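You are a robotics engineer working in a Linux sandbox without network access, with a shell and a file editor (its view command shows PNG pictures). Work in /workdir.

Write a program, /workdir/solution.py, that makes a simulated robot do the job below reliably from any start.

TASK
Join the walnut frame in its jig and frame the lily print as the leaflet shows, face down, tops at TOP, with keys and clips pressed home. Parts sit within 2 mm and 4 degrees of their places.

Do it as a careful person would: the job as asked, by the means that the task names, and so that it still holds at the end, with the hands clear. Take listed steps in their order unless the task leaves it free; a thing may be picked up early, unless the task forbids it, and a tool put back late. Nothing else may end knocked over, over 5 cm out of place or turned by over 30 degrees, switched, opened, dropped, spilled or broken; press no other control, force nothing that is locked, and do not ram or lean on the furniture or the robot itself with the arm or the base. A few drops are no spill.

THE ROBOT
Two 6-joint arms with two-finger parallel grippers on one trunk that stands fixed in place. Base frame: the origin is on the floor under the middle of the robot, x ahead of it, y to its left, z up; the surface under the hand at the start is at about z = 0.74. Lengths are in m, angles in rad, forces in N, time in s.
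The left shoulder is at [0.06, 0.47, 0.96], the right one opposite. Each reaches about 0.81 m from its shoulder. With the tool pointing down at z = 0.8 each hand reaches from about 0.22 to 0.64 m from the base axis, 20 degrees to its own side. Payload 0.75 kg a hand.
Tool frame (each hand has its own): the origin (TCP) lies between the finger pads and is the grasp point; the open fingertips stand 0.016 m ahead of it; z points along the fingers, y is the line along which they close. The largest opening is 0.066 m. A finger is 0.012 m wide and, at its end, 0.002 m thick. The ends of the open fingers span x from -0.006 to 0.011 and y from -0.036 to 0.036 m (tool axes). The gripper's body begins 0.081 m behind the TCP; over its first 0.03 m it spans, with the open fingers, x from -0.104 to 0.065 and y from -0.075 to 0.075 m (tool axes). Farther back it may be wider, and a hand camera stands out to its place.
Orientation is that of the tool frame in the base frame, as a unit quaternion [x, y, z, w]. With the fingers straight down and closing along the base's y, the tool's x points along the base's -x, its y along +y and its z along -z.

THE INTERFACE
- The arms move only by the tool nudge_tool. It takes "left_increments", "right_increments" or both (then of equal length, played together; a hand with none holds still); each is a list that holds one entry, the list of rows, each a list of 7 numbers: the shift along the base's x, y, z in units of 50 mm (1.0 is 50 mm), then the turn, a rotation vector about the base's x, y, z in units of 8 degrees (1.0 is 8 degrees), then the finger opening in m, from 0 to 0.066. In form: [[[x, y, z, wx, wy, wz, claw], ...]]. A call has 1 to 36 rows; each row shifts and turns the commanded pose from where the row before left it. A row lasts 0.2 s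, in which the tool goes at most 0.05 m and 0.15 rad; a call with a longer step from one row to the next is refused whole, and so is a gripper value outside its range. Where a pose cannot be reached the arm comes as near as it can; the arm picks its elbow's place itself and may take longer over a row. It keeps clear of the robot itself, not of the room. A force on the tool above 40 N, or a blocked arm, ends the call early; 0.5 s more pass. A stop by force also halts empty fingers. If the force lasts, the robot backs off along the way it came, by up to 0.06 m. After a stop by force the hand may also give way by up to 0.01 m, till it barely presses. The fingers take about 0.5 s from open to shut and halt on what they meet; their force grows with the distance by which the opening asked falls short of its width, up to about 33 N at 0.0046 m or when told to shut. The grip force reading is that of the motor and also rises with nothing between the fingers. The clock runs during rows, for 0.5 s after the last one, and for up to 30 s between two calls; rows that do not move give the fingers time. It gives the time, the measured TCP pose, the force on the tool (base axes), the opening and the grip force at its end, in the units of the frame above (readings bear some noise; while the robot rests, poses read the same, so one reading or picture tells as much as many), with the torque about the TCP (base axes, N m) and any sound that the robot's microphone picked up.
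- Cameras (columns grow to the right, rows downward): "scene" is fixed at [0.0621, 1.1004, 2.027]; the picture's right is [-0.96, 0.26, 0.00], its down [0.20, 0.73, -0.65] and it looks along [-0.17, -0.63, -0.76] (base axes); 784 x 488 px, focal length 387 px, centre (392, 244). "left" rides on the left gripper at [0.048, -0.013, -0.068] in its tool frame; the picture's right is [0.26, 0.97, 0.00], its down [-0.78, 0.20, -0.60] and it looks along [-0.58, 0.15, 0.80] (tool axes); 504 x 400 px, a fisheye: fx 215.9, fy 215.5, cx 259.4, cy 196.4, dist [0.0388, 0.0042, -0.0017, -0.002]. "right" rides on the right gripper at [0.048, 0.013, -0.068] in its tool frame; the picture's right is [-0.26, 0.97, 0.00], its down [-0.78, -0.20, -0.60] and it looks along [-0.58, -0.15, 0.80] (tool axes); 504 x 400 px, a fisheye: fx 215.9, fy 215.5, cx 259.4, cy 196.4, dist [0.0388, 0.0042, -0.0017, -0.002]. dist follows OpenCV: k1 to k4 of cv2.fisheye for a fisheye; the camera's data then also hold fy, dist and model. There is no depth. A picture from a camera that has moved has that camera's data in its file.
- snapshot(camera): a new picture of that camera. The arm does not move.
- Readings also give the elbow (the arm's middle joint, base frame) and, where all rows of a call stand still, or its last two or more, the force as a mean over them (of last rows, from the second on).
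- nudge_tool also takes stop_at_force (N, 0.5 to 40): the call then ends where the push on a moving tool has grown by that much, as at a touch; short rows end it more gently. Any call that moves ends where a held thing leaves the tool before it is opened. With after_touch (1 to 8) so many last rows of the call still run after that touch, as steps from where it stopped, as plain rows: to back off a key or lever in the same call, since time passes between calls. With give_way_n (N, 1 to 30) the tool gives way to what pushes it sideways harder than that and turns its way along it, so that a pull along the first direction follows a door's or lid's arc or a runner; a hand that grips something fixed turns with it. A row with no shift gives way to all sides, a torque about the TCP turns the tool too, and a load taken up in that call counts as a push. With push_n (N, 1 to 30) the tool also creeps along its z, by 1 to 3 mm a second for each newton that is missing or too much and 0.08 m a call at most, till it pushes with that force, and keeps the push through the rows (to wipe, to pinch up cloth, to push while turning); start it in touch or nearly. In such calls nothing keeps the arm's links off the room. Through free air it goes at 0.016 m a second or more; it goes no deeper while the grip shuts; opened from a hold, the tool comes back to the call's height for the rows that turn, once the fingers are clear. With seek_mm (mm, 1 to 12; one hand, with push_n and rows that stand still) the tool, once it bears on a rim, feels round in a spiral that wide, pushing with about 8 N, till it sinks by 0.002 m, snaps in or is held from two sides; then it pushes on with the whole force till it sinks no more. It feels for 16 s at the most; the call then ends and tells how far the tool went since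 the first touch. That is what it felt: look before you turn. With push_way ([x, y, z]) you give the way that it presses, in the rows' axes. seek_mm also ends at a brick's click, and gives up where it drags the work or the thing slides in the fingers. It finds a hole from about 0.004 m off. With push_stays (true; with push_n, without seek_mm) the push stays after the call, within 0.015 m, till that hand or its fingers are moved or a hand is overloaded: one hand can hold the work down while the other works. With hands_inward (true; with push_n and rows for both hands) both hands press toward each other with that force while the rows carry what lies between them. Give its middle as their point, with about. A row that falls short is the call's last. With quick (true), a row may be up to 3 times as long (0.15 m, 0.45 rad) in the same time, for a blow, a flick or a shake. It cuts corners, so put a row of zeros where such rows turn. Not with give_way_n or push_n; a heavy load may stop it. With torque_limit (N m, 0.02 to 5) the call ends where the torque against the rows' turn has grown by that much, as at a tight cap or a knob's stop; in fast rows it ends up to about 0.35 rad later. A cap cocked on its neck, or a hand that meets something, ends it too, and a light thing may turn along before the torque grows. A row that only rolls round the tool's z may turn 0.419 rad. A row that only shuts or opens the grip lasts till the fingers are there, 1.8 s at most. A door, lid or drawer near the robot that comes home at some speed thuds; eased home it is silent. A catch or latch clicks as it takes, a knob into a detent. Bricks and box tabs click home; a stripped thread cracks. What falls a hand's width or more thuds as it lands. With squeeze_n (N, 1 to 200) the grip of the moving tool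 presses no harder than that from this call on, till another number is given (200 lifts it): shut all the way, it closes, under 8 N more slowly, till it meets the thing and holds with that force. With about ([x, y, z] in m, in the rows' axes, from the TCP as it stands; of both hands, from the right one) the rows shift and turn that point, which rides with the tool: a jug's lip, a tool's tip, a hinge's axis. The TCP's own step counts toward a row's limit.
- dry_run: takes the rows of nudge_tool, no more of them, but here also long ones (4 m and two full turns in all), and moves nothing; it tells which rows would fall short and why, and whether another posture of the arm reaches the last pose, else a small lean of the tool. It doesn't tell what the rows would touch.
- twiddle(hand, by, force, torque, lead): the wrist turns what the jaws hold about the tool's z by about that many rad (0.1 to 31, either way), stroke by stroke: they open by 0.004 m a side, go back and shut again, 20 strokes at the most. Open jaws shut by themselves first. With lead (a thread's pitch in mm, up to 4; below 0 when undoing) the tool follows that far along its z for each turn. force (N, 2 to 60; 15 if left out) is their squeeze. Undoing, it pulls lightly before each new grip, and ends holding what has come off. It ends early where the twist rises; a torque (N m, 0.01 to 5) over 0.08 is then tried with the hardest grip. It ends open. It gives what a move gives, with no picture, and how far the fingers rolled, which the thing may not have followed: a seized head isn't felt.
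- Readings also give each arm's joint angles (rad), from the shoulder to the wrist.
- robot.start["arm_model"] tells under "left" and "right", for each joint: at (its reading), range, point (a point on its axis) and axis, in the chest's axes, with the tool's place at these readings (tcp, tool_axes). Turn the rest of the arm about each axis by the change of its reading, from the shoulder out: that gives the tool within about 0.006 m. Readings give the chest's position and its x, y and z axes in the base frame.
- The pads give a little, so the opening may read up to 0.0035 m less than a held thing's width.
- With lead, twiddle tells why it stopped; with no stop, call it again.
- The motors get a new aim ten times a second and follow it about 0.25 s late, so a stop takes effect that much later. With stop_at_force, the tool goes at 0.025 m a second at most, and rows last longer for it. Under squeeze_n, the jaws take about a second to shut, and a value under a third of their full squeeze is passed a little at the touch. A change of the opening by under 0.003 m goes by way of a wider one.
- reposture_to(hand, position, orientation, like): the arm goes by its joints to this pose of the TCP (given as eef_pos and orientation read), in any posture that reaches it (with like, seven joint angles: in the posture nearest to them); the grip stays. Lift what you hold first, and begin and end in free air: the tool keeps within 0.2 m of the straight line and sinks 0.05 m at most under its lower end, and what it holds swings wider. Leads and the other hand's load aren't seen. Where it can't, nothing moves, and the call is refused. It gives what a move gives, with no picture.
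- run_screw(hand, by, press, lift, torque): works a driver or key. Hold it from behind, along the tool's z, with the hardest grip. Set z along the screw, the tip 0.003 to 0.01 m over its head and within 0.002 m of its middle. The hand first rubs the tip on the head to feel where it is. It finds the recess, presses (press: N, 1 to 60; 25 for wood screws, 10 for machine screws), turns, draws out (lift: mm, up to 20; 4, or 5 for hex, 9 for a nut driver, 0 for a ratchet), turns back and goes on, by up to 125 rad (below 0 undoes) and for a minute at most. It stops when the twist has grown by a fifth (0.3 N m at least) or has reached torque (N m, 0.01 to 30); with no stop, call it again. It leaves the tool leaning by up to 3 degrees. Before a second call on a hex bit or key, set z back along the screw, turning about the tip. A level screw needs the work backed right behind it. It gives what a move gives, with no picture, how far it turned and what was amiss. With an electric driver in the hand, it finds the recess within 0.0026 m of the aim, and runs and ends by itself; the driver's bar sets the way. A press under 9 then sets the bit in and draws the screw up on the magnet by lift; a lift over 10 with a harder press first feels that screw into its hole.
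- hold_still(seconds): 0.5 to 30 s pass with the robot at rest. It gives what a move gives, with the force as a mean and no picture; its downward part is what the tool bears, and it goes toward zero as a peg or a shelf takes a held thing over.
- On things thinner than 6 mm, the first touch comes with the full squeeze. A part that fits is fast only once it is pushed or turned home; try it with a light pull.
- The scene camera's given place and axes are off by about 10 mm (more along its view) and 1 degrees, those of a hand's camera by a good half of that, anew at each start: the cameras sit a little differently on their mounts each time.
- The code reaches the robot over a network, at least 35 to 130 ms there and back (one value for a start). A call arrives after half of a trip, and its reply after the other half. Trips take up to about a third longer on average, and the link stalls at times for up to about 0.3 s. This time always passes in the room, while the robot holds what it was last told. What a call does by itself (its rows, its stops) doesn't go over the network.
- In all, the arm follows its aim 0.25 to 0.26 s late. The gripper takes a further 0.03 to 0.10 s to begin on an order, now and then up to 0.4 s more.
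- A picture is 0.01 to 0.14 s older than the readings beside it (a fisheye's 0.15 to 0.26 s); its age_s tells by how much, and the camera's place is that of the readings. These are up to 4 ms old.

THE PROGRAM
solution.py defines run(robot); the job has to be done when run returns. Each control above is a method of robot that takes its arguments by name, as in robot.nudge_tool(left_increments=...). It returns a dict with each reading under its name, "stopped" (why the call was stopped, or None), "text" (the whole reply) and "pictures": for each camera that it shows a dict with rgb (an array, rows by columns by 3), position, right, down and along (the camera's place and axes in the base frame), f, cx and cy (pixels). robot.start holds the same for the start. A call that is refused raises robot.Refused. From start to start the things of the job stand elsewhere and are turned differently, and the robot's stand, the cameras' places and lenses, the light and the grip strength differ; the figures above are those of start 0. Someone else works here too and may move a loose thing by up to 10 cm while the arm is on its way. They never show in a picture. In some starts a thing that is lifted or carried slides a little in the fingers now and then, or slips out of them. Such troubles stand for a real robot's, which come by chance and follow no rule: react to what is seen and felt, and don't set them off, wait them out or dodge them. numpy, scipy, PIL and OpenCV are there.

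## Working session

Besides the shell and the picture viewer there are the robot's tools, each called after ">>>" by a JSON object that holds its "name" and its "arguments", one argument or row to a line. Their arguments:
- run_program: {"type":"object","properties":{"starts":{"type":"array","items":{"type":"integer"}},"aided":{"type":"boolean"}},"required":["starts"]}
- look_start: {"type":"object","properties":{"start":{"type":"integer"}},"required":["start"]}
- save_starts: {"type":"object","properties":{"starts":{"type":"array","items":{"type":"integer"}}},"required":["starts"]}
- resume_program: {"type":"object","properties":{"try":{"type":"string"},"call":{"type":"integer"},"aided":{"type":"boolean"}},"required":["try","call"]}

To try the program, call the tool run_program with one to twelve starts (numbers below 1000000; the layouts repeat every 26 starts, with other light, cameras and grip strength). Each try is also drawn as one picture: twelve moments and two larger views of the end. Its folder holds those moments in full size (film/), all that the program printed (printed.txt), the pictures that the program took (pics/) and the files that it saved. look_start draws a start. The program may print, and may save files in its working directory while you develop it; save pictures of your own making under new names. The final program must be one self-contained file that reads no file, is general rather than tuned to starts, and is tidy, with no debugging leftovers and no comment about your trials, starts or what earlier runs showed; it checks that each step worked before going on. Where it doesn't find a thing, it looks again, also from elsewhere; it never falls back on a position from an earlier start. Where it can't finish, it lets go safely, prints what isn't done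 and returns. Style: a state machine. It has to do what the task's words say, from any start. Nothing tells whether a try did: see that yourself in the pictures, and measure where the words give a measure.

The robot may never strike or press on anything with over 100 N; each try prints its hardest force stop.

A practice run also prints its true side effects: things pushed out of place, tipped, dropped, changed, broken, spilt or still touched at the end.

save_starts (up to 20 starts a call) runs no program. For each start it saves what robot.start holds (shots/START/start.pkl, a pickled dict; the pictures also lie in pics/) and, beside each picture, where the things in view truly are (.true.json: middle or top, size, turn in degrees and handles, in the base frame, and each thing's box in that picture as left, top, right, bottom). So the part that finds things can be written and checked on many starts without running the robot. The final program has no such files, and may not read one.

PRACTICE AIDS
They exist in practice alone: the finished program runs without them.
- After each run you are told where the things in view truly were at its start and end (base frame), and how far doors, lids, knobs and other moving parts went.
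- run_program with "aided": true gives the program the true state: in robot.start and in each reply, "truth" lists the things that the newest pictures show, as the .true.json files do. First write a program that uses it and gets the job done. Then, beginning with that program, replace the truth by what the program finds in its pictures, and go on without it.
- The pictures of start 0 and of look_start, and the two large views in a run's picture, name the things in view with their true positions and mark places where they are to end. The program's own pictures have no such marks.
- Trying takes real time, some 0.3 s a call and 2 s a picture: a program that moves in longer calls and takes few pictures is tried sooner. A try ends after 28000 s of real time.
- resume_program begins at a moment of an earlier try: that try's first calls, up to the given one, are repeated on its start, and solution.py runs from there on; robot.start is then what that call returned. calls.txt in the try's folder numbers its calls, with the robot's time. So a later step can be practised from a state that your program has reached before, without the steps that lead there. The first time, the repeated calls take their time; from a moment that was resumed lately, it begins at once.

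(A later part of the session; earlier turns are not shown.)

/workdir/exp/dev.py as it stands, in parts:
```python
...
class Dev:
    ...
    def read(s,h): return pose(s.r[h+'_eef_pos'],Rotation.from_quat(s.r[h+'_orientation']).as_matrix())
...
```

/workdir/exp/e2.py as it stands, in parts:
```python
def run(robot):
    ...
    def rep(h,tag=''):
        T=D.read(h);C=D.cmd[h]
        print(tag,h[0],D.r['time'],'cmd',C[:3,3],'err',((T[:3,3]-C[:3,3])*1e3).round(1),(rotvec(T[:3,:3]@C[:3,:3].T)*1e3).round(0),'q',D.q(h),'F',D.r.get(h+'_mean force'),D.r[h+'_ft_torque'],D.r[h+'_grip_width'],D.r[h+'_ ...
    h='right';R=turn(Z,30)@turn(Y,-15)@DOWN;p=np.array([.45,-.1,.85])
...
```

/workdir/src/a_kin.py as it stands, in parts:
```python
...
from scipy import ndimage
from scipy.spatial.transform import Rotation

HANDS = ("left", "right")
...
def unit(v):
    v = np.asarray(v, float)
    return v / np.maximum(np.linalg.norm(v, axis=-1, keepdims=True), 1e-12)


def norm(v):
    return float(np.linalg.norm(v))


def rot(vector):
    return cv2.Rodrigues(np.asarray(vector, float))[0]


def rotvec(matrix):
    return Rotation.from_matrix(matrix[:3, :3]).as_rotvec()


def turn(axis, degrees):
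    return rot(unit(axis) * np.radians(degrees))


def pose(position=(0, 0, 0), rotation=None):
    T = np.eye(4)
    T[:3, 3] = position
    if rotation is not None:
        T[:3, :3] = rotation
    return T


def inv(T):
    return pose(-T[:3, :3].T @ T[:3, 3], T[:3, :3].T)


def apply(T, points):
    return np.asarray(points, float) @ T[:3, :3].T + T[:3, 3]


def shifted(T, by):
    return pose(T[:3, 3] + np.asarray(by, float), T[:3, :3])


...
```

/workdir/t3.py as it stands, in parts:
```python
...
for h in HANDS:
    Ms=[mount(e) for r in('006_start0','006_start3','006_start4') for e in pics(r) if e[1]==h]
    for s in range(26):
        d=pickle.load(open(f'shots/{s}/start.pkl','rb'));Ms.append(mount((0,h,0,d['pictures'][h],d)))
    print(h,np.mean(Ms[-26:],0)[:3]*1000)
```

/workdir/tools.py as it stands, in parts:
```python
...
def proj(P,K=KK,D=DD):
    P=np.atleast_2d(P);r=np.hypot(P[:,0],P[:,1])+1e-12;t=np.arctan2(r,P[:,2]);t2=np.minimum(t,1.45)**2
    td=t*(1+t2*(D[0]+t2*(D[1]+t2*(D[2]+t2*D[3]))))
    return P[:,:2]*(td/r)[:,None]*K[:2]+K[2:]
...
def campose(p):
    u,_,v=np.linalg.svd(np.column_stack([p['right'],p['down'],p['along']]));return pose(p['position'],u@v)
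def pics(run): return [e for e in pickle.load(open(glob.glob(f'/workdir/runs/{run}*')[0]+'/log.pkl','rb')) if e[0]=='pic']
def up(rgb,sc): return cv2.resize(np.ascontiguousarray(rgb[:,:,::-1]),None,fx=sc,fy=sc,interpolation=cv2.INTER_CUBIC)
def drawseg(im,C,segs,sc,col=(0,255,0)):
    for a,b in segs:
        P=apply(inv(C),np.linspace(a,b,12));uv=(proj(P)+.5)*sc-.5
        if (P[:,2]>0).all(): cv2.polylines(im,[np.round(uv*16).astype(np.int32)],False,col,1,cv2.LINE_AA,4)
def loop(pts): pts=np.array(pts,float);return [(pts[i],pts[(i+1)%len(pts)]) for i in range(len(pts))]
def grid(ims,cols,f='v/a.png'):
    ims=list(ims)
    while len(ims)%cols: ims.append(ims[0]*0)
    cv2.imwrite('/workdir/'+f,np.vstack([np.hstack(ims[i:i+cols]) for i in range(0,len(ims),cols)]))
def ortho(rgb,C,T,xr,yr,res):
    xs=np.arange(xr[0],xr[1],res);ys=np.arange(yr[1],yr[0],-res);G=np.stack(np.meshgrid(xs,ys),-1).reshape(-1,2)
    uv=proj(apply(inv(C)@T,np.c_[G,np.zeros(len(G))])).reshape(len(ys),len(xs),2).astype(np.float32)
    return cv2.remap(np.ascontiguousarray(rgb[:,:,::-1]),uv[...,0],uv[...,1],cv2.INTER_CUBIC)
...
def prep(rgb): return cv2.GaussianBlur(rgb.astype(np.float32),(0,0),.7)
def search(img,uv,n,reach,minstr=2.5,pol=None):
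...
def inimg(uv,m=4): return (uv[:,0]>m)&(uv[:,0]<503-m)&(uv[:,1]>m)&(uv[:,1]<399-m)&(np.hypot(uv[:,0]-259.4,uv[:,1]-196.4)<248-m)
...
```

```bash
cd /workdir && cat > fitfing.py <<'E'
from tools import *
NOM={'left':pose([.04744,-.01289,-.06841],campose(dict(position=0,right=[.25655,.96653,-.00085],down=[-.776,.20545,-.59633],along=[-.5762,.15365,.80273]))[:3,:3]),
'right':pose([.04713,.01275,-.06708],campose(dict(position=0,right=[-.25618,.96663,.00026],down=[-.77588,-.20546,-.59649],along=[-.57653,-.15301,.80262]))[:3,:3])}
if __name__=='__main__':
  cams={}
  for s in range(26):
    d=pickle.load(open(f'shots/{s}/start.pkl','rb'))
    for h in HANDS: cams[s,h]=[(d['pictures'][h]['rgb'],.066)]
  for r,s in(('006_start0',0),('006_start3',3),('006_start4',4),('005',4)):
    for i,e in enumerate(pics(r)):
        if e[2]=='fing' and e[4][e[1]+'_grip_width']>.005 or (e[2]=='cal' and i%5==0): cams[s,e[1]].append((e[3]['rgb'],e[4][e[1]+'_grip_width']))
  print([g for _,g in cams[0,'left']])
  # tip xlo,xhi,z,y ; A end x,y ; C start y, end x,y ; apex x,z ; E end x
  G=np.array([-4,7,15,0,-10,0,1.5,28,5,3,-8,-4.])*1e-3
  def segs(G):
    xl,xh,zt,yt,xa,ya,yc0,xc,yc,xp,zp,xe=G
    yy=lambda z:yt+(ya-yt)*(zt-z)/(zt+.055)
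    return [([xl,yt,zt],[xa,ya,-.055],22),([xl,yt,zt],[xh,yt,zt],7),([xh,yc0,zt],[xc,yc,-.035],22),([xp,yy(zp),zp],[xe,yy(-.05),-.05],0)]
  def pts(G,g):
    P=[];T=[]
    for sg in(1,-1):
        for a,b,n in segs(G):
            if n==0: continue
            p=np.linspace(a,b,n+2)[1:-1]+[0,g/2,0];P.append(p*[1,sg,1]);T.append(np.tile(unit(np.subtract(b,a))*[1,sg,1],(n,1)))
    return np.vstack(P),np.vstack(T)
  def Mof(h,x): return pose(NOM[h][:3,3]+x[:3],rot(x[3:])@NOM[h][:3,:3])
  X_={k:np.zeros(6) for k in cams};IM={k:[prep(255*(r/255.)**.7) for r,_ in v] for k,v in cams.items()}
  def geo(k,x,G,g):
    P,T=pts(G,g);Mi=inv(Mof(k[1],x));uv=proj(apply(Mi,P));t=unit(proj(apply(Mi,P+T*1e-4))-uv);n=t[:,::-1]*[1,-1]
    cen=proj(apply(Mi,np.c_[np.full(len(P),.004),np.sign(P[:,1])*g/2,np.minimum(P[:,2],0)]))
    n*=np.sign(((uv-cen)*n).sum(1))[:,None]
    return uv,n
  def meas(k,x,G,reach):
    out=[]
    for im,(r,g) in zip(IM[k],cams[k]):
        uv,n=geo(k,x,G,g)
        off,st=search(im,uv,n,reach,5,np.ones(len(uv)));ok=(st>0)&inimg(uv)
        if g<.045:
            P,_=pts(G,g);near=(P[:,1]*NOM[k[1]][1,3]>0)|(g<.025);ok&=~(near&(np.arange(len(P))%51<29))
        out.append((g,ok,(uv+off[:,None]*n)[ok],n[ok]))
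    return out
  def res(k,x,G,ms):
    Mi=inv(Mof(k[1],x));return np.concatenate([((proj(apply(Mi,pts(G,g)[0][ok]))-tg)*n).sum(1) for g,ok,tg,n in ms])/.5
  sig=np.r_[[.003]*3,[.006]*3]
  for k in cams:
    best=None;im=ndimage.gaussian_filter(np.log(cams[k][0][0].max(2)+10.),1.5)
    for d in np.stack(np.meshgrid(*[np.arange(-.009,.0091,.0015)]*3),-1).reshape(-1,3)[::2]:
        uv,n=geo(k,np.r_[d,0,0,0],G,.066)
        f=lambda p:ndimage.map_coordinates(im,p.T[::-1],order=1)
        sc=np.clip(f(uv+3*n)-f(uv-3*n),-.5,.5).sum()
        if best is None or sc>best[0]: best=(sc,d)
    X_[k][:3]=best[1]
  for reach in(7,5,4,3,2,2,1.5,1.5):
    ms={k:meas(k,X_[k],G,reach) for k in cams}
    for it in range(2):
        nG=len(G);H=np.eye(nG+6*len(cams))*1e3;g=np.zeros(len(H));R=[]
        for i,k in enumerate(cams):
            z=np.r_[G,X_[k]];f=lambda z:res(k,z[nG:],z[:nG],ms[k]);r=f(z);J=np.stack([(f(z+1e-6*e)-r)/1e-6 for e in np.eye(len(z))],1)
            w=1/(1+(r/(reach*.5))**2);ix=np.r_[:nG,nG+6*i:nG+6*i+6];H[np.ix_(ix,ix)]+=J.T@(J*w[:,None]);g[ix]+=J.T@(w*r)
            H[ix[nG:],ix[nG:]]+=1/sig**2;g[ix[nG:]]+=X_[k]/sig**2;R.append(r)
        d=-np.linalg.solve(H,g);G=G+d[:nG]
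        for i,k in enumerate(cams): X_[k]=X_[k]+d[nG+6*i:nG+6*i+6]
    print(reach,G*1e3,np.median(np.abs(np.concatenate(R)))*.5)
  A=np.array(list(X_.values()));print(A.mean(0)*1e3,A.std(0)*1e3,np.abs(A).max(0)*1e3);print(A[::2].mean(0)*1e3,A[1::2].mean(0)*1e3)
  print(np.array([np.median(np.abs(r))*.5 for r in R]))
  pickle.dump({k:Mof(k[1],x) for k,x in X_.items()},open('mounts.pkl','wb'))
  ims=[]
  for k,j in(((4,'right'),-6),((4,'right'),-3),((1,'left'),0)):
    r,g=cams[k][j];im=up((255*(r/255.)**.6).astype(np.uint8),2.5)
    for sg in(1,-1): drawseg(im,Mof(k[1],X_[k]),[((np.array(a)+[0,g/2,0])*[1,sg,1],(np.array(b)+[0,g/2,0])*[1,sg,1]) for a,b,_ in segs(G)],2.5)
    ims.append(im[300:900,330:1000])
  grid(ims,3)
E
time python3 fitfing.py
```

```text
[0.066, 0.066, 0.066, 0.066, 0.066, 0.0401, 0.0202, 0.008]
7 [ -2.41   7.36  16.43   0.4  -21.33   4.62   3.21  25.27   8.19   3.    -8.    -4.  ] 0.7002044077598398
5 [ -2.16   7.44  17.1    0.44 -25.12   6.2    2.5   22.81  14.25   3.    -8.    -4.  ] 0.28655053364480515
4 [ -1.81   8.    17.02   0.23 -25.99   6.57   1.93  20.49  20.15   3.    -8.    -4.  ] 0.19925873644989056
3 [ -1.38   8.43  16.58  -0.05 -26.84   6.88   1.68  18.94  23.75   3.    -8.    -4.  ] 0.11125919920187763
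2 [ -1.26   8.46  16.68  -0.14 -27.21   7.02   1.8   18.67  24.57   3.    -8.    -4.  ] 0.10007641430815983
2 [ -1.26   8.45  16.58  -0.16 -27.26   7.04   1.83  18.61  24.61   3.    -8.    -4.  ] 0.09839234412698979
1.5 [ -1.25   8.45  16.5   -0.17 -27.28   7.03   1.82  18.58  24.6    3.    -8.    -4.  ] 0.0971507720561722
1.5 [ -1.25   8.45  16.45  -0.18 -27.32   7.05   1.82  18.54  24.61   3.    -8.    -4.  ] 0.096748126659932
[-0.   -0.04 -0.01 -1.62 -0.11 -1.19] [4.53 3.32 5.82 5.99 4.71 6.72] [ 9.38  7.94 13.5  19.    9.58 22.76]
[ 0.3   0.29 -0.04 -2.33  1.38 -1.63] [-0.3  -0.37  0.03 -0.91 -1.6  -0.75]
[0.12 0.11 0.09 0.1  0.07 0.07 0.1  0.09 0.12 0.11 0.09 0.11 0.08 0.08 0.1  0.07 0.23 0.09 0.14 0.09 0.08 0.09 0.09 0.07 0.08 0.07 0.07 0.06 0.16 0.06 0.08 0.15 0.18 0.1  0.08 0.06 0.08 0.11 0.09
 0.09 0.13 0.08 0.08 0.06 0.11 0.11 0.11 0.06 0.13 0.06 0.13 0.09]
real	0m25.986s
user	0m25.482s
sys	0m0.446s
```

View /workdir/v/a.png

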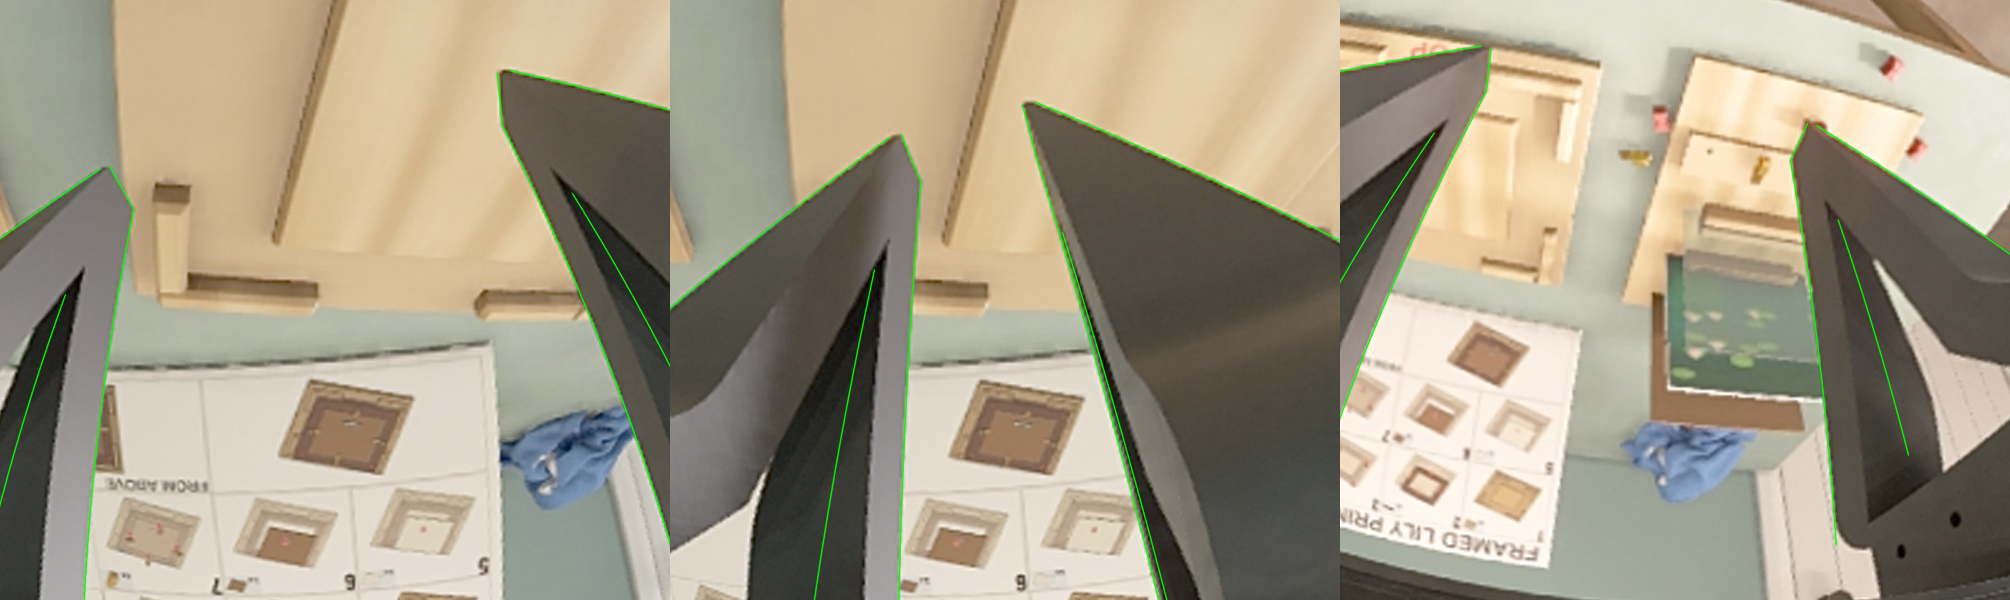

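```bash
cd /workdir && cat > t4.py <<'E'
from tools import *
from scipy.optimize import minimize
MO=pickle.load(open('mounts.pkl','rb'))
def fingermask(M,g,grow=5):
    m=np.zeros((400,504),np.uint8)
    hulls=[[[-1.3,-.2,16.4],[8.5,-.2,16.4],[-1.3,1.8,16.4],[8.5,1.8,16.4],[-29,7,-60],[23.5,7,-60],[23.5,36,-60],[-29,20,-60]],
           [[-29,7,-55],[23,6,-38],[23,30,-38],[33,6,-48],[33,36,-48],[33,6,-66],[33,38,-66],[-29,6,-90],[-29,38,-90]]]
    for sg in(1,-1):
        for H in hulls:
            H=(np.array(H)*1e-3+[0,g/2,0])*[1,sg,1];P=np.vstack([np.linspace(a,b,8) for a in H for b in H])
            cv2.fillConvexPoly(m,cv2.convexHull(np.round(proj(apply(inv(M),P))).astype(np.int32)),1)
    return cv2.dilate(m,np.ones((grow,grow),np.uint8))>0
def readT(e): return pose(e[4][e[1]+'_eef_pos'],Rotation.from_quat(e[4][e[1]+'_orientation']).as_matrix())
def samp(im,uv): return ndimage.map_coordinates(im,uv.T[::-1],order=1,cval=0)
def dC(C,x): return pose(C[:3,3]+x[:3],rot(x[3:])@C[:3,:3])
if __name__=='__main__':
  out=[]
  ring=lambda a,z:np.vstack([np.linspace(p,q,30) for p,q in loop([[i*a,j*a,z] for i,j in[(1,1),(1,-1),(-1,-1),(-1,1)]])])
  for s in(0,3,4):
    for e in pics(f'006_start{s}'):
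        if e[2]!='cal': continue
        h=e[1];M=MO[s,h];C=readT(e)@M;rgb=e[3]['rgb']
        J=pose({0:[.5,-.066,.74],3:[.45,-.066,.74],4:[.5,-.016,.74]}[s])
        f=cv2.GaussianBlur(rgb.astype(np.float32),(0,0),1)+4
        G=np.stack(np.meshgrid(np.arange(504),np.arange(400)),-1).reshape(-1,2)
        valid=~fingermask(M,.066)&inimg(G).reshape(400,504)
        w=np.clip((np.log(f[...,0]/f[...,1])-.06)/.06,-1,1)*valid
        x=np.zeros(6)
        for sg,d in((7,.012),(4,.007),(2,.004),(1,.002)):
            wb=cv2.GaussianBlur(w,(0,0),sg);pi=apply(J,ring(.135-d,.018));po=apply(J,ring(.135+d,.018));pb=apply(J,ring(.135+d,0))
            def cost(x):
                Ci=inv(dC(C,x*[.01,.01,.01,.05,.05,.05]))
                return -(samp(wb,proj(apply(Ci,pi)))-np.minimum(samp(wb,proj(apply(Ci,po))),samp(wb,proj(apply(Ci,pb))))).sum()+x@x*.7
            x=minimize(cost,x,method='Powell',options=dict(xtol=.02,ftol=1e-3)).x
        out.append(dict(s=s,h=h,rgb=rgb,valid=valid,C=dC(C,x*[.01,.01,.01,.05,.05,.05]),J=J,M=M,e=e))
  pickle.dump(out,open('cal.pkl','wb'))
  sc=[(samp(o['valid'].astype(float),proj(apply(inv(o['C'])@o['J'],np.vstack([ring(.135,.018),ring(.1,.018)])))).mean()) for o in out]
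  ims=[]
  for i in np.argsort(sc)[::-1][:2]:
    o=out[i];im=ortho(o['rgb'],o['C'],shifted(o['J'],[0,0,.018]),(-.15,.15),(-.15,.15),.0004);print(o['C'][:3,3]-o['J'][:3,3])
    for k in range(-14,15):
        p=int(375+k*25);cv2.line(im,(p,370),(p,380+(k%5==0)*8),(255,0,0));cv2.line(im,(370,p),(380+(k%5==0)*8,p),(255,0,0))
    ims.append(im[:750,:750])
  grid(ims,2)
E
time python3 t4.py
```

```text
[-0.2  -0.01  0.2 ]
[-0.02 -0.11  0.24]
real	0m10.319s
user	0m10.287s
sys	0m0.287s
```

View /workdir/v/a.png

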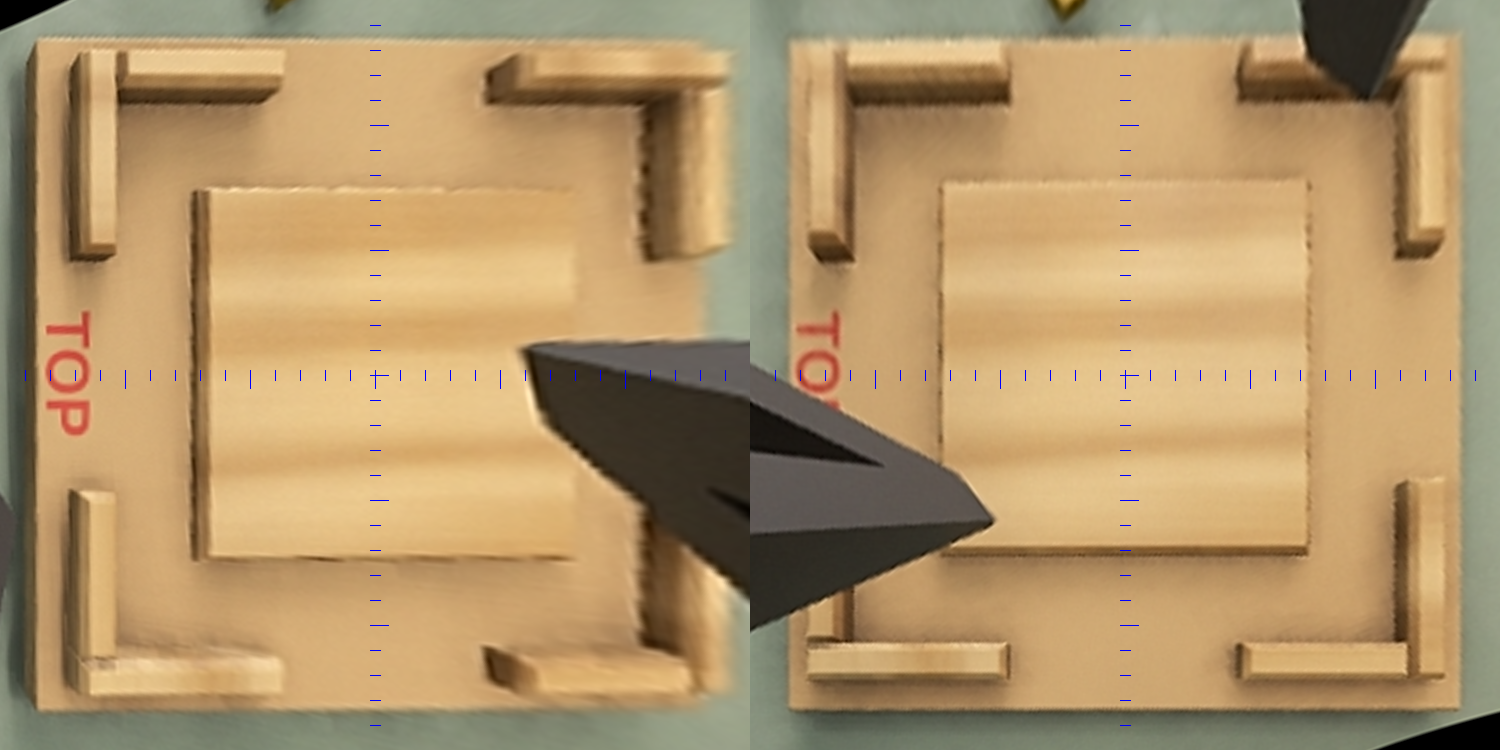

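```bash
cd /workdir && sed -i 's/^from scipy.spatial.transform/from scipy.spatial import ConvexHull\nfrom scipy.spatial.transform/' src/a_kin.py && cat > src/b_shape.py <<'E'


# ------------------------------------------------------------------ shapes

MM = 1e-3


class Shape:
    """A rigid body made of convex solids (corners in mm), with points along its edges."""

    def __init__(self, solids, step):
        self.corners = [np.array(solid, float) * MM for solid in solids]
        self.vertices = np.vstack(self.corners)
        hulls = [ConvexHull(corners) for corners in self.corners]
        self.planes = [np.unique(np.round(hull.equations, 7) + 0.0, axis=0) for hull in hulls]
        ends, shares, faces, first = [], [], [], 0
        for hull in hulls:
            for i, triangle in enumerate(hull.simplices):
                for k, j in enumerate(hull.neighbors[i]):
                    normals = hull.equations[[i, j], :3]
                    if j < i or normals[0] @ normals[1] > 0.9999:
                        continue
                    a, b = np.delete(triangle, k)
                    count = int(round(norm(hull.points[a] - hull.points[b]) / (step * MM)))
                    for n in range(count):
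                        ends.append((first + a, first + b))
                        shares.append((n + 0.5) / count)
                        faces.append(normals)
            first += len(hull.points)
        ends, shares, faces = np.array(ends), np.array(shares)[:, None], np.array(faces)
        a, b = self.vertices[ends[:, 0]], self.vertices[ends[:, 1]]
        points, tangents = a + shares * (b - a), unit(b - a)
        across = np.cross(tangents, faces[:, 0])
        filled = np.mean([self.depth(points + 0.1 * MM * (np.cos(t) * faces[:, 0] + np.sin(t) * across)) > 0
                          for t in (np.arange(36) + 0.37) * np.pi / 18], axis=0)
        keep = (np.abs(filled - 0.5) > 0.06) & (filled < 0.9)
        self.points, self.tangents, self.faces = points[keep], tangents[keep], faces[keep]
        self.ends, self.shares = ends[keep], shares[keep]
        self.hollow = filled[keep] > 0.5
        self.blunt = np.abs(filled[keep] - 0.5) < 0.16

    def depth(self, points):
        """How deep points lie in the body; outside, about minus their distance."""
        return np.max([-(points @ p[:, :3].T + p[:, 3]).max(axis=-1) for p in self.planes], axis=0)

    def hides(self, eye, points, margin=-0.05 * MM):
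        """Which of the points the body (grown by margin) hides from the eye."""
        hidden = np.zeros(len(points), bool)
        for planes in self.planes:
            height = planes[:, :3] @ eye + planes[:, 3] - margin
            slope = (points - eye) @ planes[:, :3].T
            slope[np.abs(slope) < 1e-12] = 1e-12
            t = -height / slope
            enter = np.where(slope < 0, t, 0).max(axis=1)
            leave = np.where(slope > 0, t, 1).min(axis=1)
            hidden |= enter < leave
        return hidden

    def edges_seen(self, eye):
        """Indices of the edge points in view, and which of them lie on an outline."""
        facing = np.einsum("nfk,nk->nf", self.faces, unit(eye - self.points))
        outline = (facing.min(axis=1) < 0) & ~self.hollow
        index = np.flatnonzero((facing.max(axis=1) > 0) & (outline | ~self.blunt))
        index = index[~self.hides(eye, self.points[index])]
        return index, outline[index]


def prism(outline, bottom, top):
    return [(x, y, z) for x, y in outline for z in (bottom, top)]


def block(x0, x1, y0, y1, z0, z1, chamfer=0.0):
    corners = prism([(x0, y0), (x1, y0), (x1, y1), (x0, y1)], z0, z1 - chamfer)
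    if chamfer:
        corners += [(x, y, z1) for x in (x0 + chamfer, x1 - chamfer) for y in (y0 + chamfer, y1 - chamfer)]
    return corners
E
cat > shapefit.py <<'E'
from t4 import *
exec(open('/workdir/src/b_shape.py').read())
def shapefit(build,G0,Gs,views,step,reaches,lens=False,hollow=True,psig=np.r_[[.02]*3,[.1]*3],lenssig=np.array([.02,3,3,.02]),LENS=None,verbose=True):
    """views: dict(rgb,valid,V = camera pose in the object frame,cam)"""
    G0=np.array(G0,float);G=G0.copy();Gs=np.array(Gs,float);nG=len(G)
    cams=sorted(set(v['cam'] for v in views));Ls={c:(LENS[c] if LENS else np.zeros(4)) for c in cams}
    def pj(P,l): return proj(P,KK*[1+l[0],1+l[0],1,1]+[0,0,l[1],l[2]],DD+[l[3],0,0,0])
    for v in views: v['im']=v.get('im',prep(v['rgb']));v['V0']=v['V'].copy()
    for reach in reaches:
        S=Shape(build(G),step)
        def P_(G):
            V=np.vstack([np.array(s,float) for s in build(G)])*MM;return V[S.ends[:,0]]+S.shares*(V[S.ends[:,1]]-V[S.ends[:,0]])
        for v in views:
            ix,ol=S.edges_seen(v['V'][:3,3])
            if not hollow: ix=ix[~S.hollow[ix]]
            if 'keep' in v: ix=ix[v['keep'](S.points[ix])]
            Vi=inv(v['V']);l=Ls[v['cam']];uv=pj(apply(Vi,S.points[ix]),l);t=unit(pj(apply(Vi,S.points[ix]+1e-4*S.tangents[ix]),l)-uv);n=t[:,::-1]*[1,-1]
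            off,st=search(v['im'],uv,n,reach);ok=(st>0)&(samp(v['valid'].astype(np.float32),uv)>.99)
            v['m']=(ix[ok],(uv+off[:,None]*n)[ok],n[ok],np.minimum(st[ok]/10,1))
        for it in range(2):
            N=nG+4*len(cams)+6*len(views);H=np.zeros((N,N));g=np.zeros(N);P0=P_(G);dP=[(P_(G+.01*e)-P0) for e in np.eye(nG)]
            H[:nG,:nG]+=np.diag(1/Gs**2);g[:nG]+=(G-G0)/Gs**2
            for j,c in enumerate(cams):
                i=nG+4*j+np.arange(4);ls=lenssig if lens else lenssig*1e-5;H[i,i]+=1/ls**2;g[i]+=Ls[c]/ls**2*lens
            for i,v in enumerate(views):
                ix,tg,n,w0=v['m'];l=Ls[v['cam']]
                f=lambda P,l,V:((pj(apply(inv(V),P[ix]),l)-tg)*n).sum(1)/.7
                r=f(P0,l,v['V'])
                J=[(f(P0+d,l,v['V'])-r)/.01 for d in dP]+[(f(P0,l+1e-4*e,v['V'])-r)/1e-4 for e in np.eye(4)]+[(f(P0,l,dC(v['V'],1e-6*e))-r)/1e-6 for e in np.eye(6)]
                J=np.stack(J,1);w=w0/(1+(r/(reach*.4))**2);k=np.r_[:nG,nG+4*cams.index(v['cam'])+np.arange(4),nG+4*len(cams)+6*i+np.arange(6)]
                H[np.ix_(k,k)]+=J.T@(J*w[:,None]);g[k]+=J.T@(w*r);H[k[-6:],k[-6:]]+=1/psig**2;v['r']=r*.7
                g[k[-6:]]+=np.r_[v['V'][:3,3]-v['V0'][:3,3],rotvec(v['V'][:3,:3]@v['V0'][:3,:3].T)]/psig**2
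                v['H']=(J.T@(J*w[:,None]))[-6:,-6:]
            d=-np.linalg.solve(H,g);G=G+d[:nG]
            for j,c in enumerate(cams): Ls[c]=Ls[c]+d[nG+4*j:nG+4*j+4]
            for i,v in enumerate(views): v['V']=dC(v['V'],d[nG+4*len(cams)+6*i:][:6])
        if verbose: print(reach,G,round(np.median(np.abs(np.concatenate([v['r'] for v in views]))),3))
    return G,Ls,Shape(build(G),step)
def overlay(v,S,sc,gamma=1):
    im=up((255*(v['rgb']/255.)**gamma).astype(np.uint8),sc);ix,ol=S.edges_seen(v['V'][:3,3]);uv=proj(apply(inv(v['V']),S.points[ix]))
    for p,o in zip((uv+.5)*sc-.5,ol): cv2.circle(im,tuple(np.round(p*16).astype(int)),12,(0,255,0) if o else (255,255,0),-1,cv2.LINE_AA,4)
    return im,(uv.mean(0)+.5)*sc
def cropat(im,c,w,h): return cv2.getRectSubPix(im,(w,h),(float(round(c[0]))+.5,float(round(c[1]))+.5))
E
cat > t5.py <<'E'
from shapefit import *
def build(G):
    a,zb,p,zp,fi,fo,fe,zt,ch=G
    S=[block(-a,a,-a,a,0,zb),block(-p,p,-p,p,zb,zp)]
    for k in range(4):
        R=turn(Z,90*k)
        S+=[np.array(block(fi,fo,-fo,-fe,zb,zt,ch))@R.T,np.array(block(fi,fo,fe,fi,zb,zt,ch))@R.T]
    return S
V=pickle.load(open('cal.pkl','rb'))
for v in V: v['V']=inv(v['J'])@v['C'];v['cam']=(v['s'],v['h'])
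G,Ls,S=shapefit(build,[135,16,72.5,22,108.5,122.5,46,30,3],[.001]*9,V,6,[6,5,4])
G,Ls,S=shapefit(build,G,[.001,2,2,2,2,2,2,1,1],V,5,[3,3,2,2,2,1.5,1.5],lens=True)
for c in Ls: print(c,Ls[c]*[100,1,1,100])
print(np.array([np.median(np.abs(v['r'])) for v in V]))
pickle.dump(V,open('cal2.pkl','wb'))
grid([cropat(*overlay(V[i],S,3),800,700) for i in (3,50)],2)
E
time python3 t5.py
```

```text
6 [135.   16.   72.5  22.  108.5 122.5  46.   30.    3. ] 0.749
5 [135.   16.   72.5  22.  108.5 122.5  46.   30.    3. ] 0.56
4 [135.   16.   72.5  22.  108.5 122.5  46.   30.    3. ] 0.482
3 [135.    12.12  72.4   17.57 108.79 122.05  45.82  25.97   2.81] 0.392
3 [135.    11.52  72.45  16.67 108.92 121.87  45.76  25.45   2.74] 0.38
2 [135.    12.14  72.5   17.11 108.93 121.87  45.68  26.2    2.91] 0.35
2 [135.    12.36  72.54  17.2  108.93 121.89  45.63  26.45   2.98] 0.341
2 [135.    12.43  72.57  17.17 108.92 121.9   45.59  26.56   3.05] 0.335
1.5 [135.    12.76  72.59  17.45 108.89 121.94  45.55  26.95   3.21] 0.313
1.5 [135.    12.9   72.61  17.53 108.85 121.97  45.51  27.12   3.3 ] 0.307
(0, 'left') [-0.39  0.08 -1.18  0.06]
(0, 'right') [ 0.53 -0.63  5.38 -0.02]
(3, 'left') [-0.02 -0.29  0.72  0.12]
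(3, 'right') [ 0.72  1.13  4.16 -0.24]
(4, 'left') [ 0.1  -4.03  0.03  0.16]
(4, 'right') [ 0.5  -0.08  3.7  -0.07]
[0.33 0.34 0.28 0.39 0.38 0.52 0.38 0.3  0.35 0.37 0.3  0.23 0.33 0.24 0.27 0.36 0.29 0.31 0.33 0.29 0.42 0.3  0.31 0.22 0.38 0.41 0.32 0.41 0.38 0.26 0.27 0.32 0.24 0.37 0.31 0.3  0.28 0.28 0.33
 0.19 0.25 0.21 0.39 0.3  0.34 0.32 0.26 0.33 0.36 0.23 0.32 0.37 0.3  0.33 0.37 0.35 0.28 0.33 0.29 0.29 0.3  0.37 0.35 0.32 0.31 0.31 0.21 0.36 0.32 0.2  0.33 0.28 0.35 0.3  0.29 0.23 0.31 0.2
 0.35 0.26 0.22 0.18 0.27 0.38]
real	0m7.147s
user	0m6.454s
sys	0m0.778s
```

View /workdir/v/a.png

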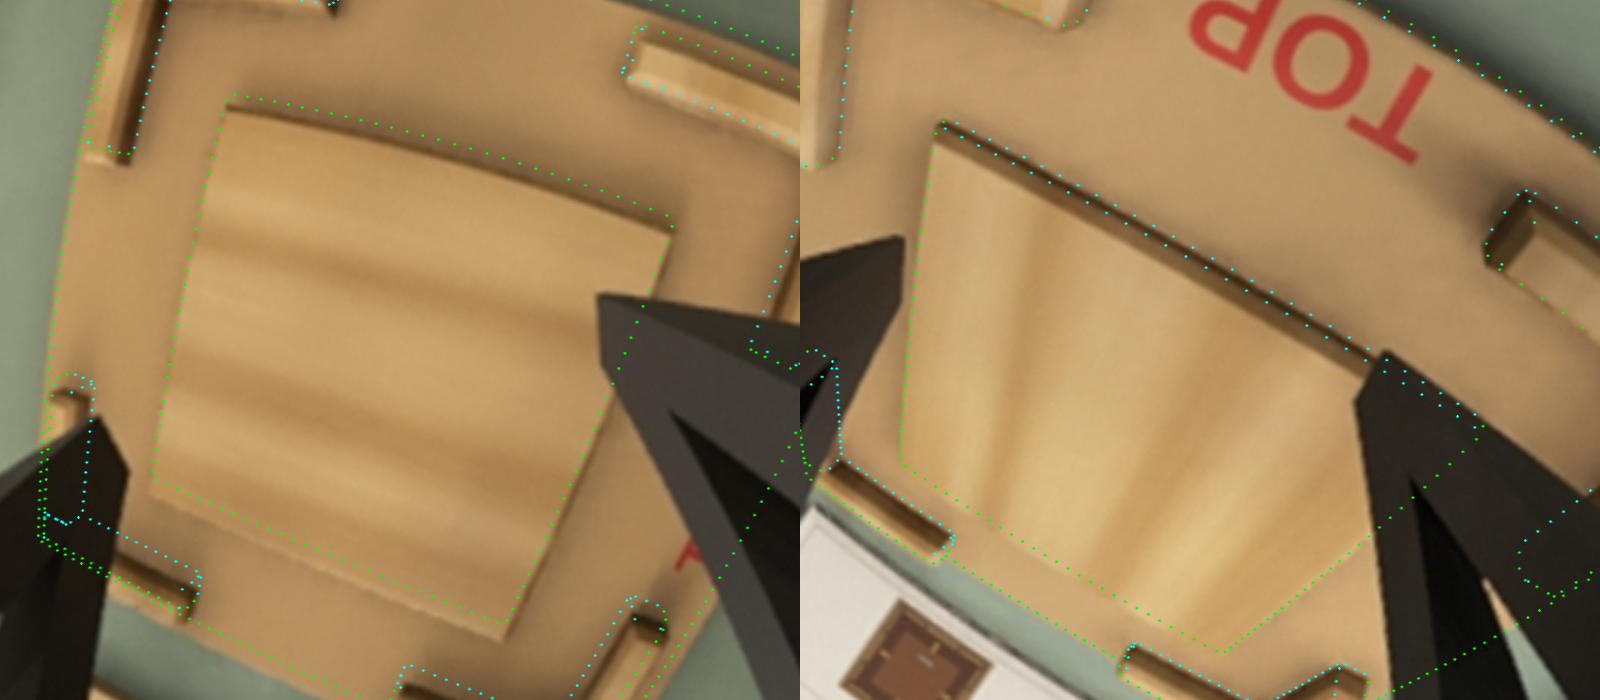

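```bash
cd /workdir && cat > t6.py <<'E'
from tools import *
for s in(0,3,4):
  for h in HANDS:
    im=np.mean([e[3]['rgb'].mean(2) for e in pics(f'006_start{s}') if e[1]==h],0)
    P=[]
    for a in np.radians(np.arange(0,360,2)):
        r=np.arange(235,265,.25);uv=np.array([259.4,196.4])+r[:,None]*[np.cos(a),np.sin(a)]
        if (uv<0).any() or (uv>[503,399]).any(): continue
        p=ndimage.map_coordinates(im,uv.T[::-1],order=1);d=-ndimage.gaussian_filter1d(p,3,order=1);k=d.argmax()
        if p[max(k-10,0)]>25 and p[-1]<6: P.append(uv[k])
    P=np.array(P);x=least_squares(lambda x:np.hypot(*(P-x[:2]).T)-x[2],[259,196,250],loss='cauchy',f_scale=.3).x
    print(s,h,len(P),x)
E
python3 t6.py
```

```text
0 left 58 [259.41 196.12 253.56]
0 right 58 [259.38 196.37 253.49]
3 left 58 [259.4  196.32 253.42]
3 right 62 [259.39 196.41 253.25]
4 left 62 [259.41 196.28 253.46]
4 right 62 [259.37 196.39 253.14]
```

```bash
cd /workdir && cat > t5.py <<'E'
from shapefit import *
def build(G):
    a,zb,p,zp,fi,fo,fe,zt,ch,c2,c3=G
    S=[block(-a,a,-a,a,0,zb,c2),block(-p,p,-p,p,zb,zp,c3)]
    for k in range(4):
        R=turn(Z,90*k)
        S+=[np.array(block(fi,fo,-fo,-fe,zb,zt,ch))@R.T,np.array(block(fi,fo,fe,fi,zb,zt,ch))@R.T]
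    return S
for lens in (True,False):
  V=pickle.load(open('cal.pkl','rb'))
  for v in V: v['V']=inv(v['J'])@v['C'];v['cam']=(v['s'],v['h']);v['keep']=lambda P:P[:,2]>.001
  G,Ls,S=shapefit(build,[135,16,72.5,21,108.9,122,45.6,30,3,.5,.5],[.001]*11,V,6,[8,6,5,4,4,3,3],verbose=False)
  G,Ls,S=shapefit(build,G,[.001,2,2,2,2,2,2,.001,1,.1,.1],V,5,[3,3,3,3,2,2,2,2,1.5,1.5],lens=lens,hollow=False,verbose=False)
  print(G,np.median(np.abs(np.concatenate([v['r'] for v in V]))))
  if lens:
    for c in Ls: print(c,Ls[c]*[100,1,1,100])
print(np.array([np.median(np.abs(v['r'])) for v in V]))
pickle.dump(V,open('cal2.pkl','wb'))
grid([cropat(*overlay(V[i],S,3),900,800) for i in (3,30)],2)
E
time python3 t5.py
```

```text
[135.    16.42  71.03  23.73 109.34 120.22  45.87  30.     0.83   0.57   0.55] 0.14901797007620904
(0, 'left') [-0.65 -0.36 -1.76 -0.19]
(0, 'right') [-0.36 -0.11  0.91  0.06]
(3, 'left') [-0.48 -0.64 -0.93 -0.06]
(3, 'right') [-0.34 -0.39  0.84  0.13]
(4, 'left') [-0.28 -0.37  0.84 -0.11]
(4, 'right') [-0.52 -0.1   0.59  0.18]
[135.    16.42  71.03  23.74 109.27 120.26  45.85  30.     0.95   0.69   0.57] 0.1502050224943913
[0.23 0.18 0.12 0.12 0.2  0.54 0.1  0.15 0.14 0.13 0.13 0.17 0.17 0.23 0.24 0.21 0.22 0.17 0.2  0.23 0.25 0.25 0.22 0.2  0.14 0.12 0.14 0.13 0.17 0.11 0.12 0.12 0.1  0.12 0.13 0.15 0.14 0.1  0.12
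 0.15 0.22 0.27 0.2  0.14 0.16 0.21 0.18 0.16 0.17 0.13 0.17 0.13 0.18 0.14 0.09 0.11 0.15 0.16 0.1  0.16 0.09 0.14 0.13 0.16 0.13 0.16 0.12 0.16 0.21 0.13 0.14 0.21 0.23 0.14 0.15 0.13 0.11 0.16
 0.15 0.17 0.16 0.13 0.1  0.11]Traceback (most recent call last):
  File "/workdir/t5.py", line 18, in <module>
    pickle.dump(V,open('cal2.pkl','wb'))
    ~~~~~~~~~~~^^^^^^^^^^^^^^^^^^^^^^^^^
_pickle.PicklingError: Can't pickle <function <lambda> at 0x7f97111bc180>: attribute lookup <lambda> on __main__ failed

real	0m18.815s
user	0m18.494s
sys	0m0.334s
```

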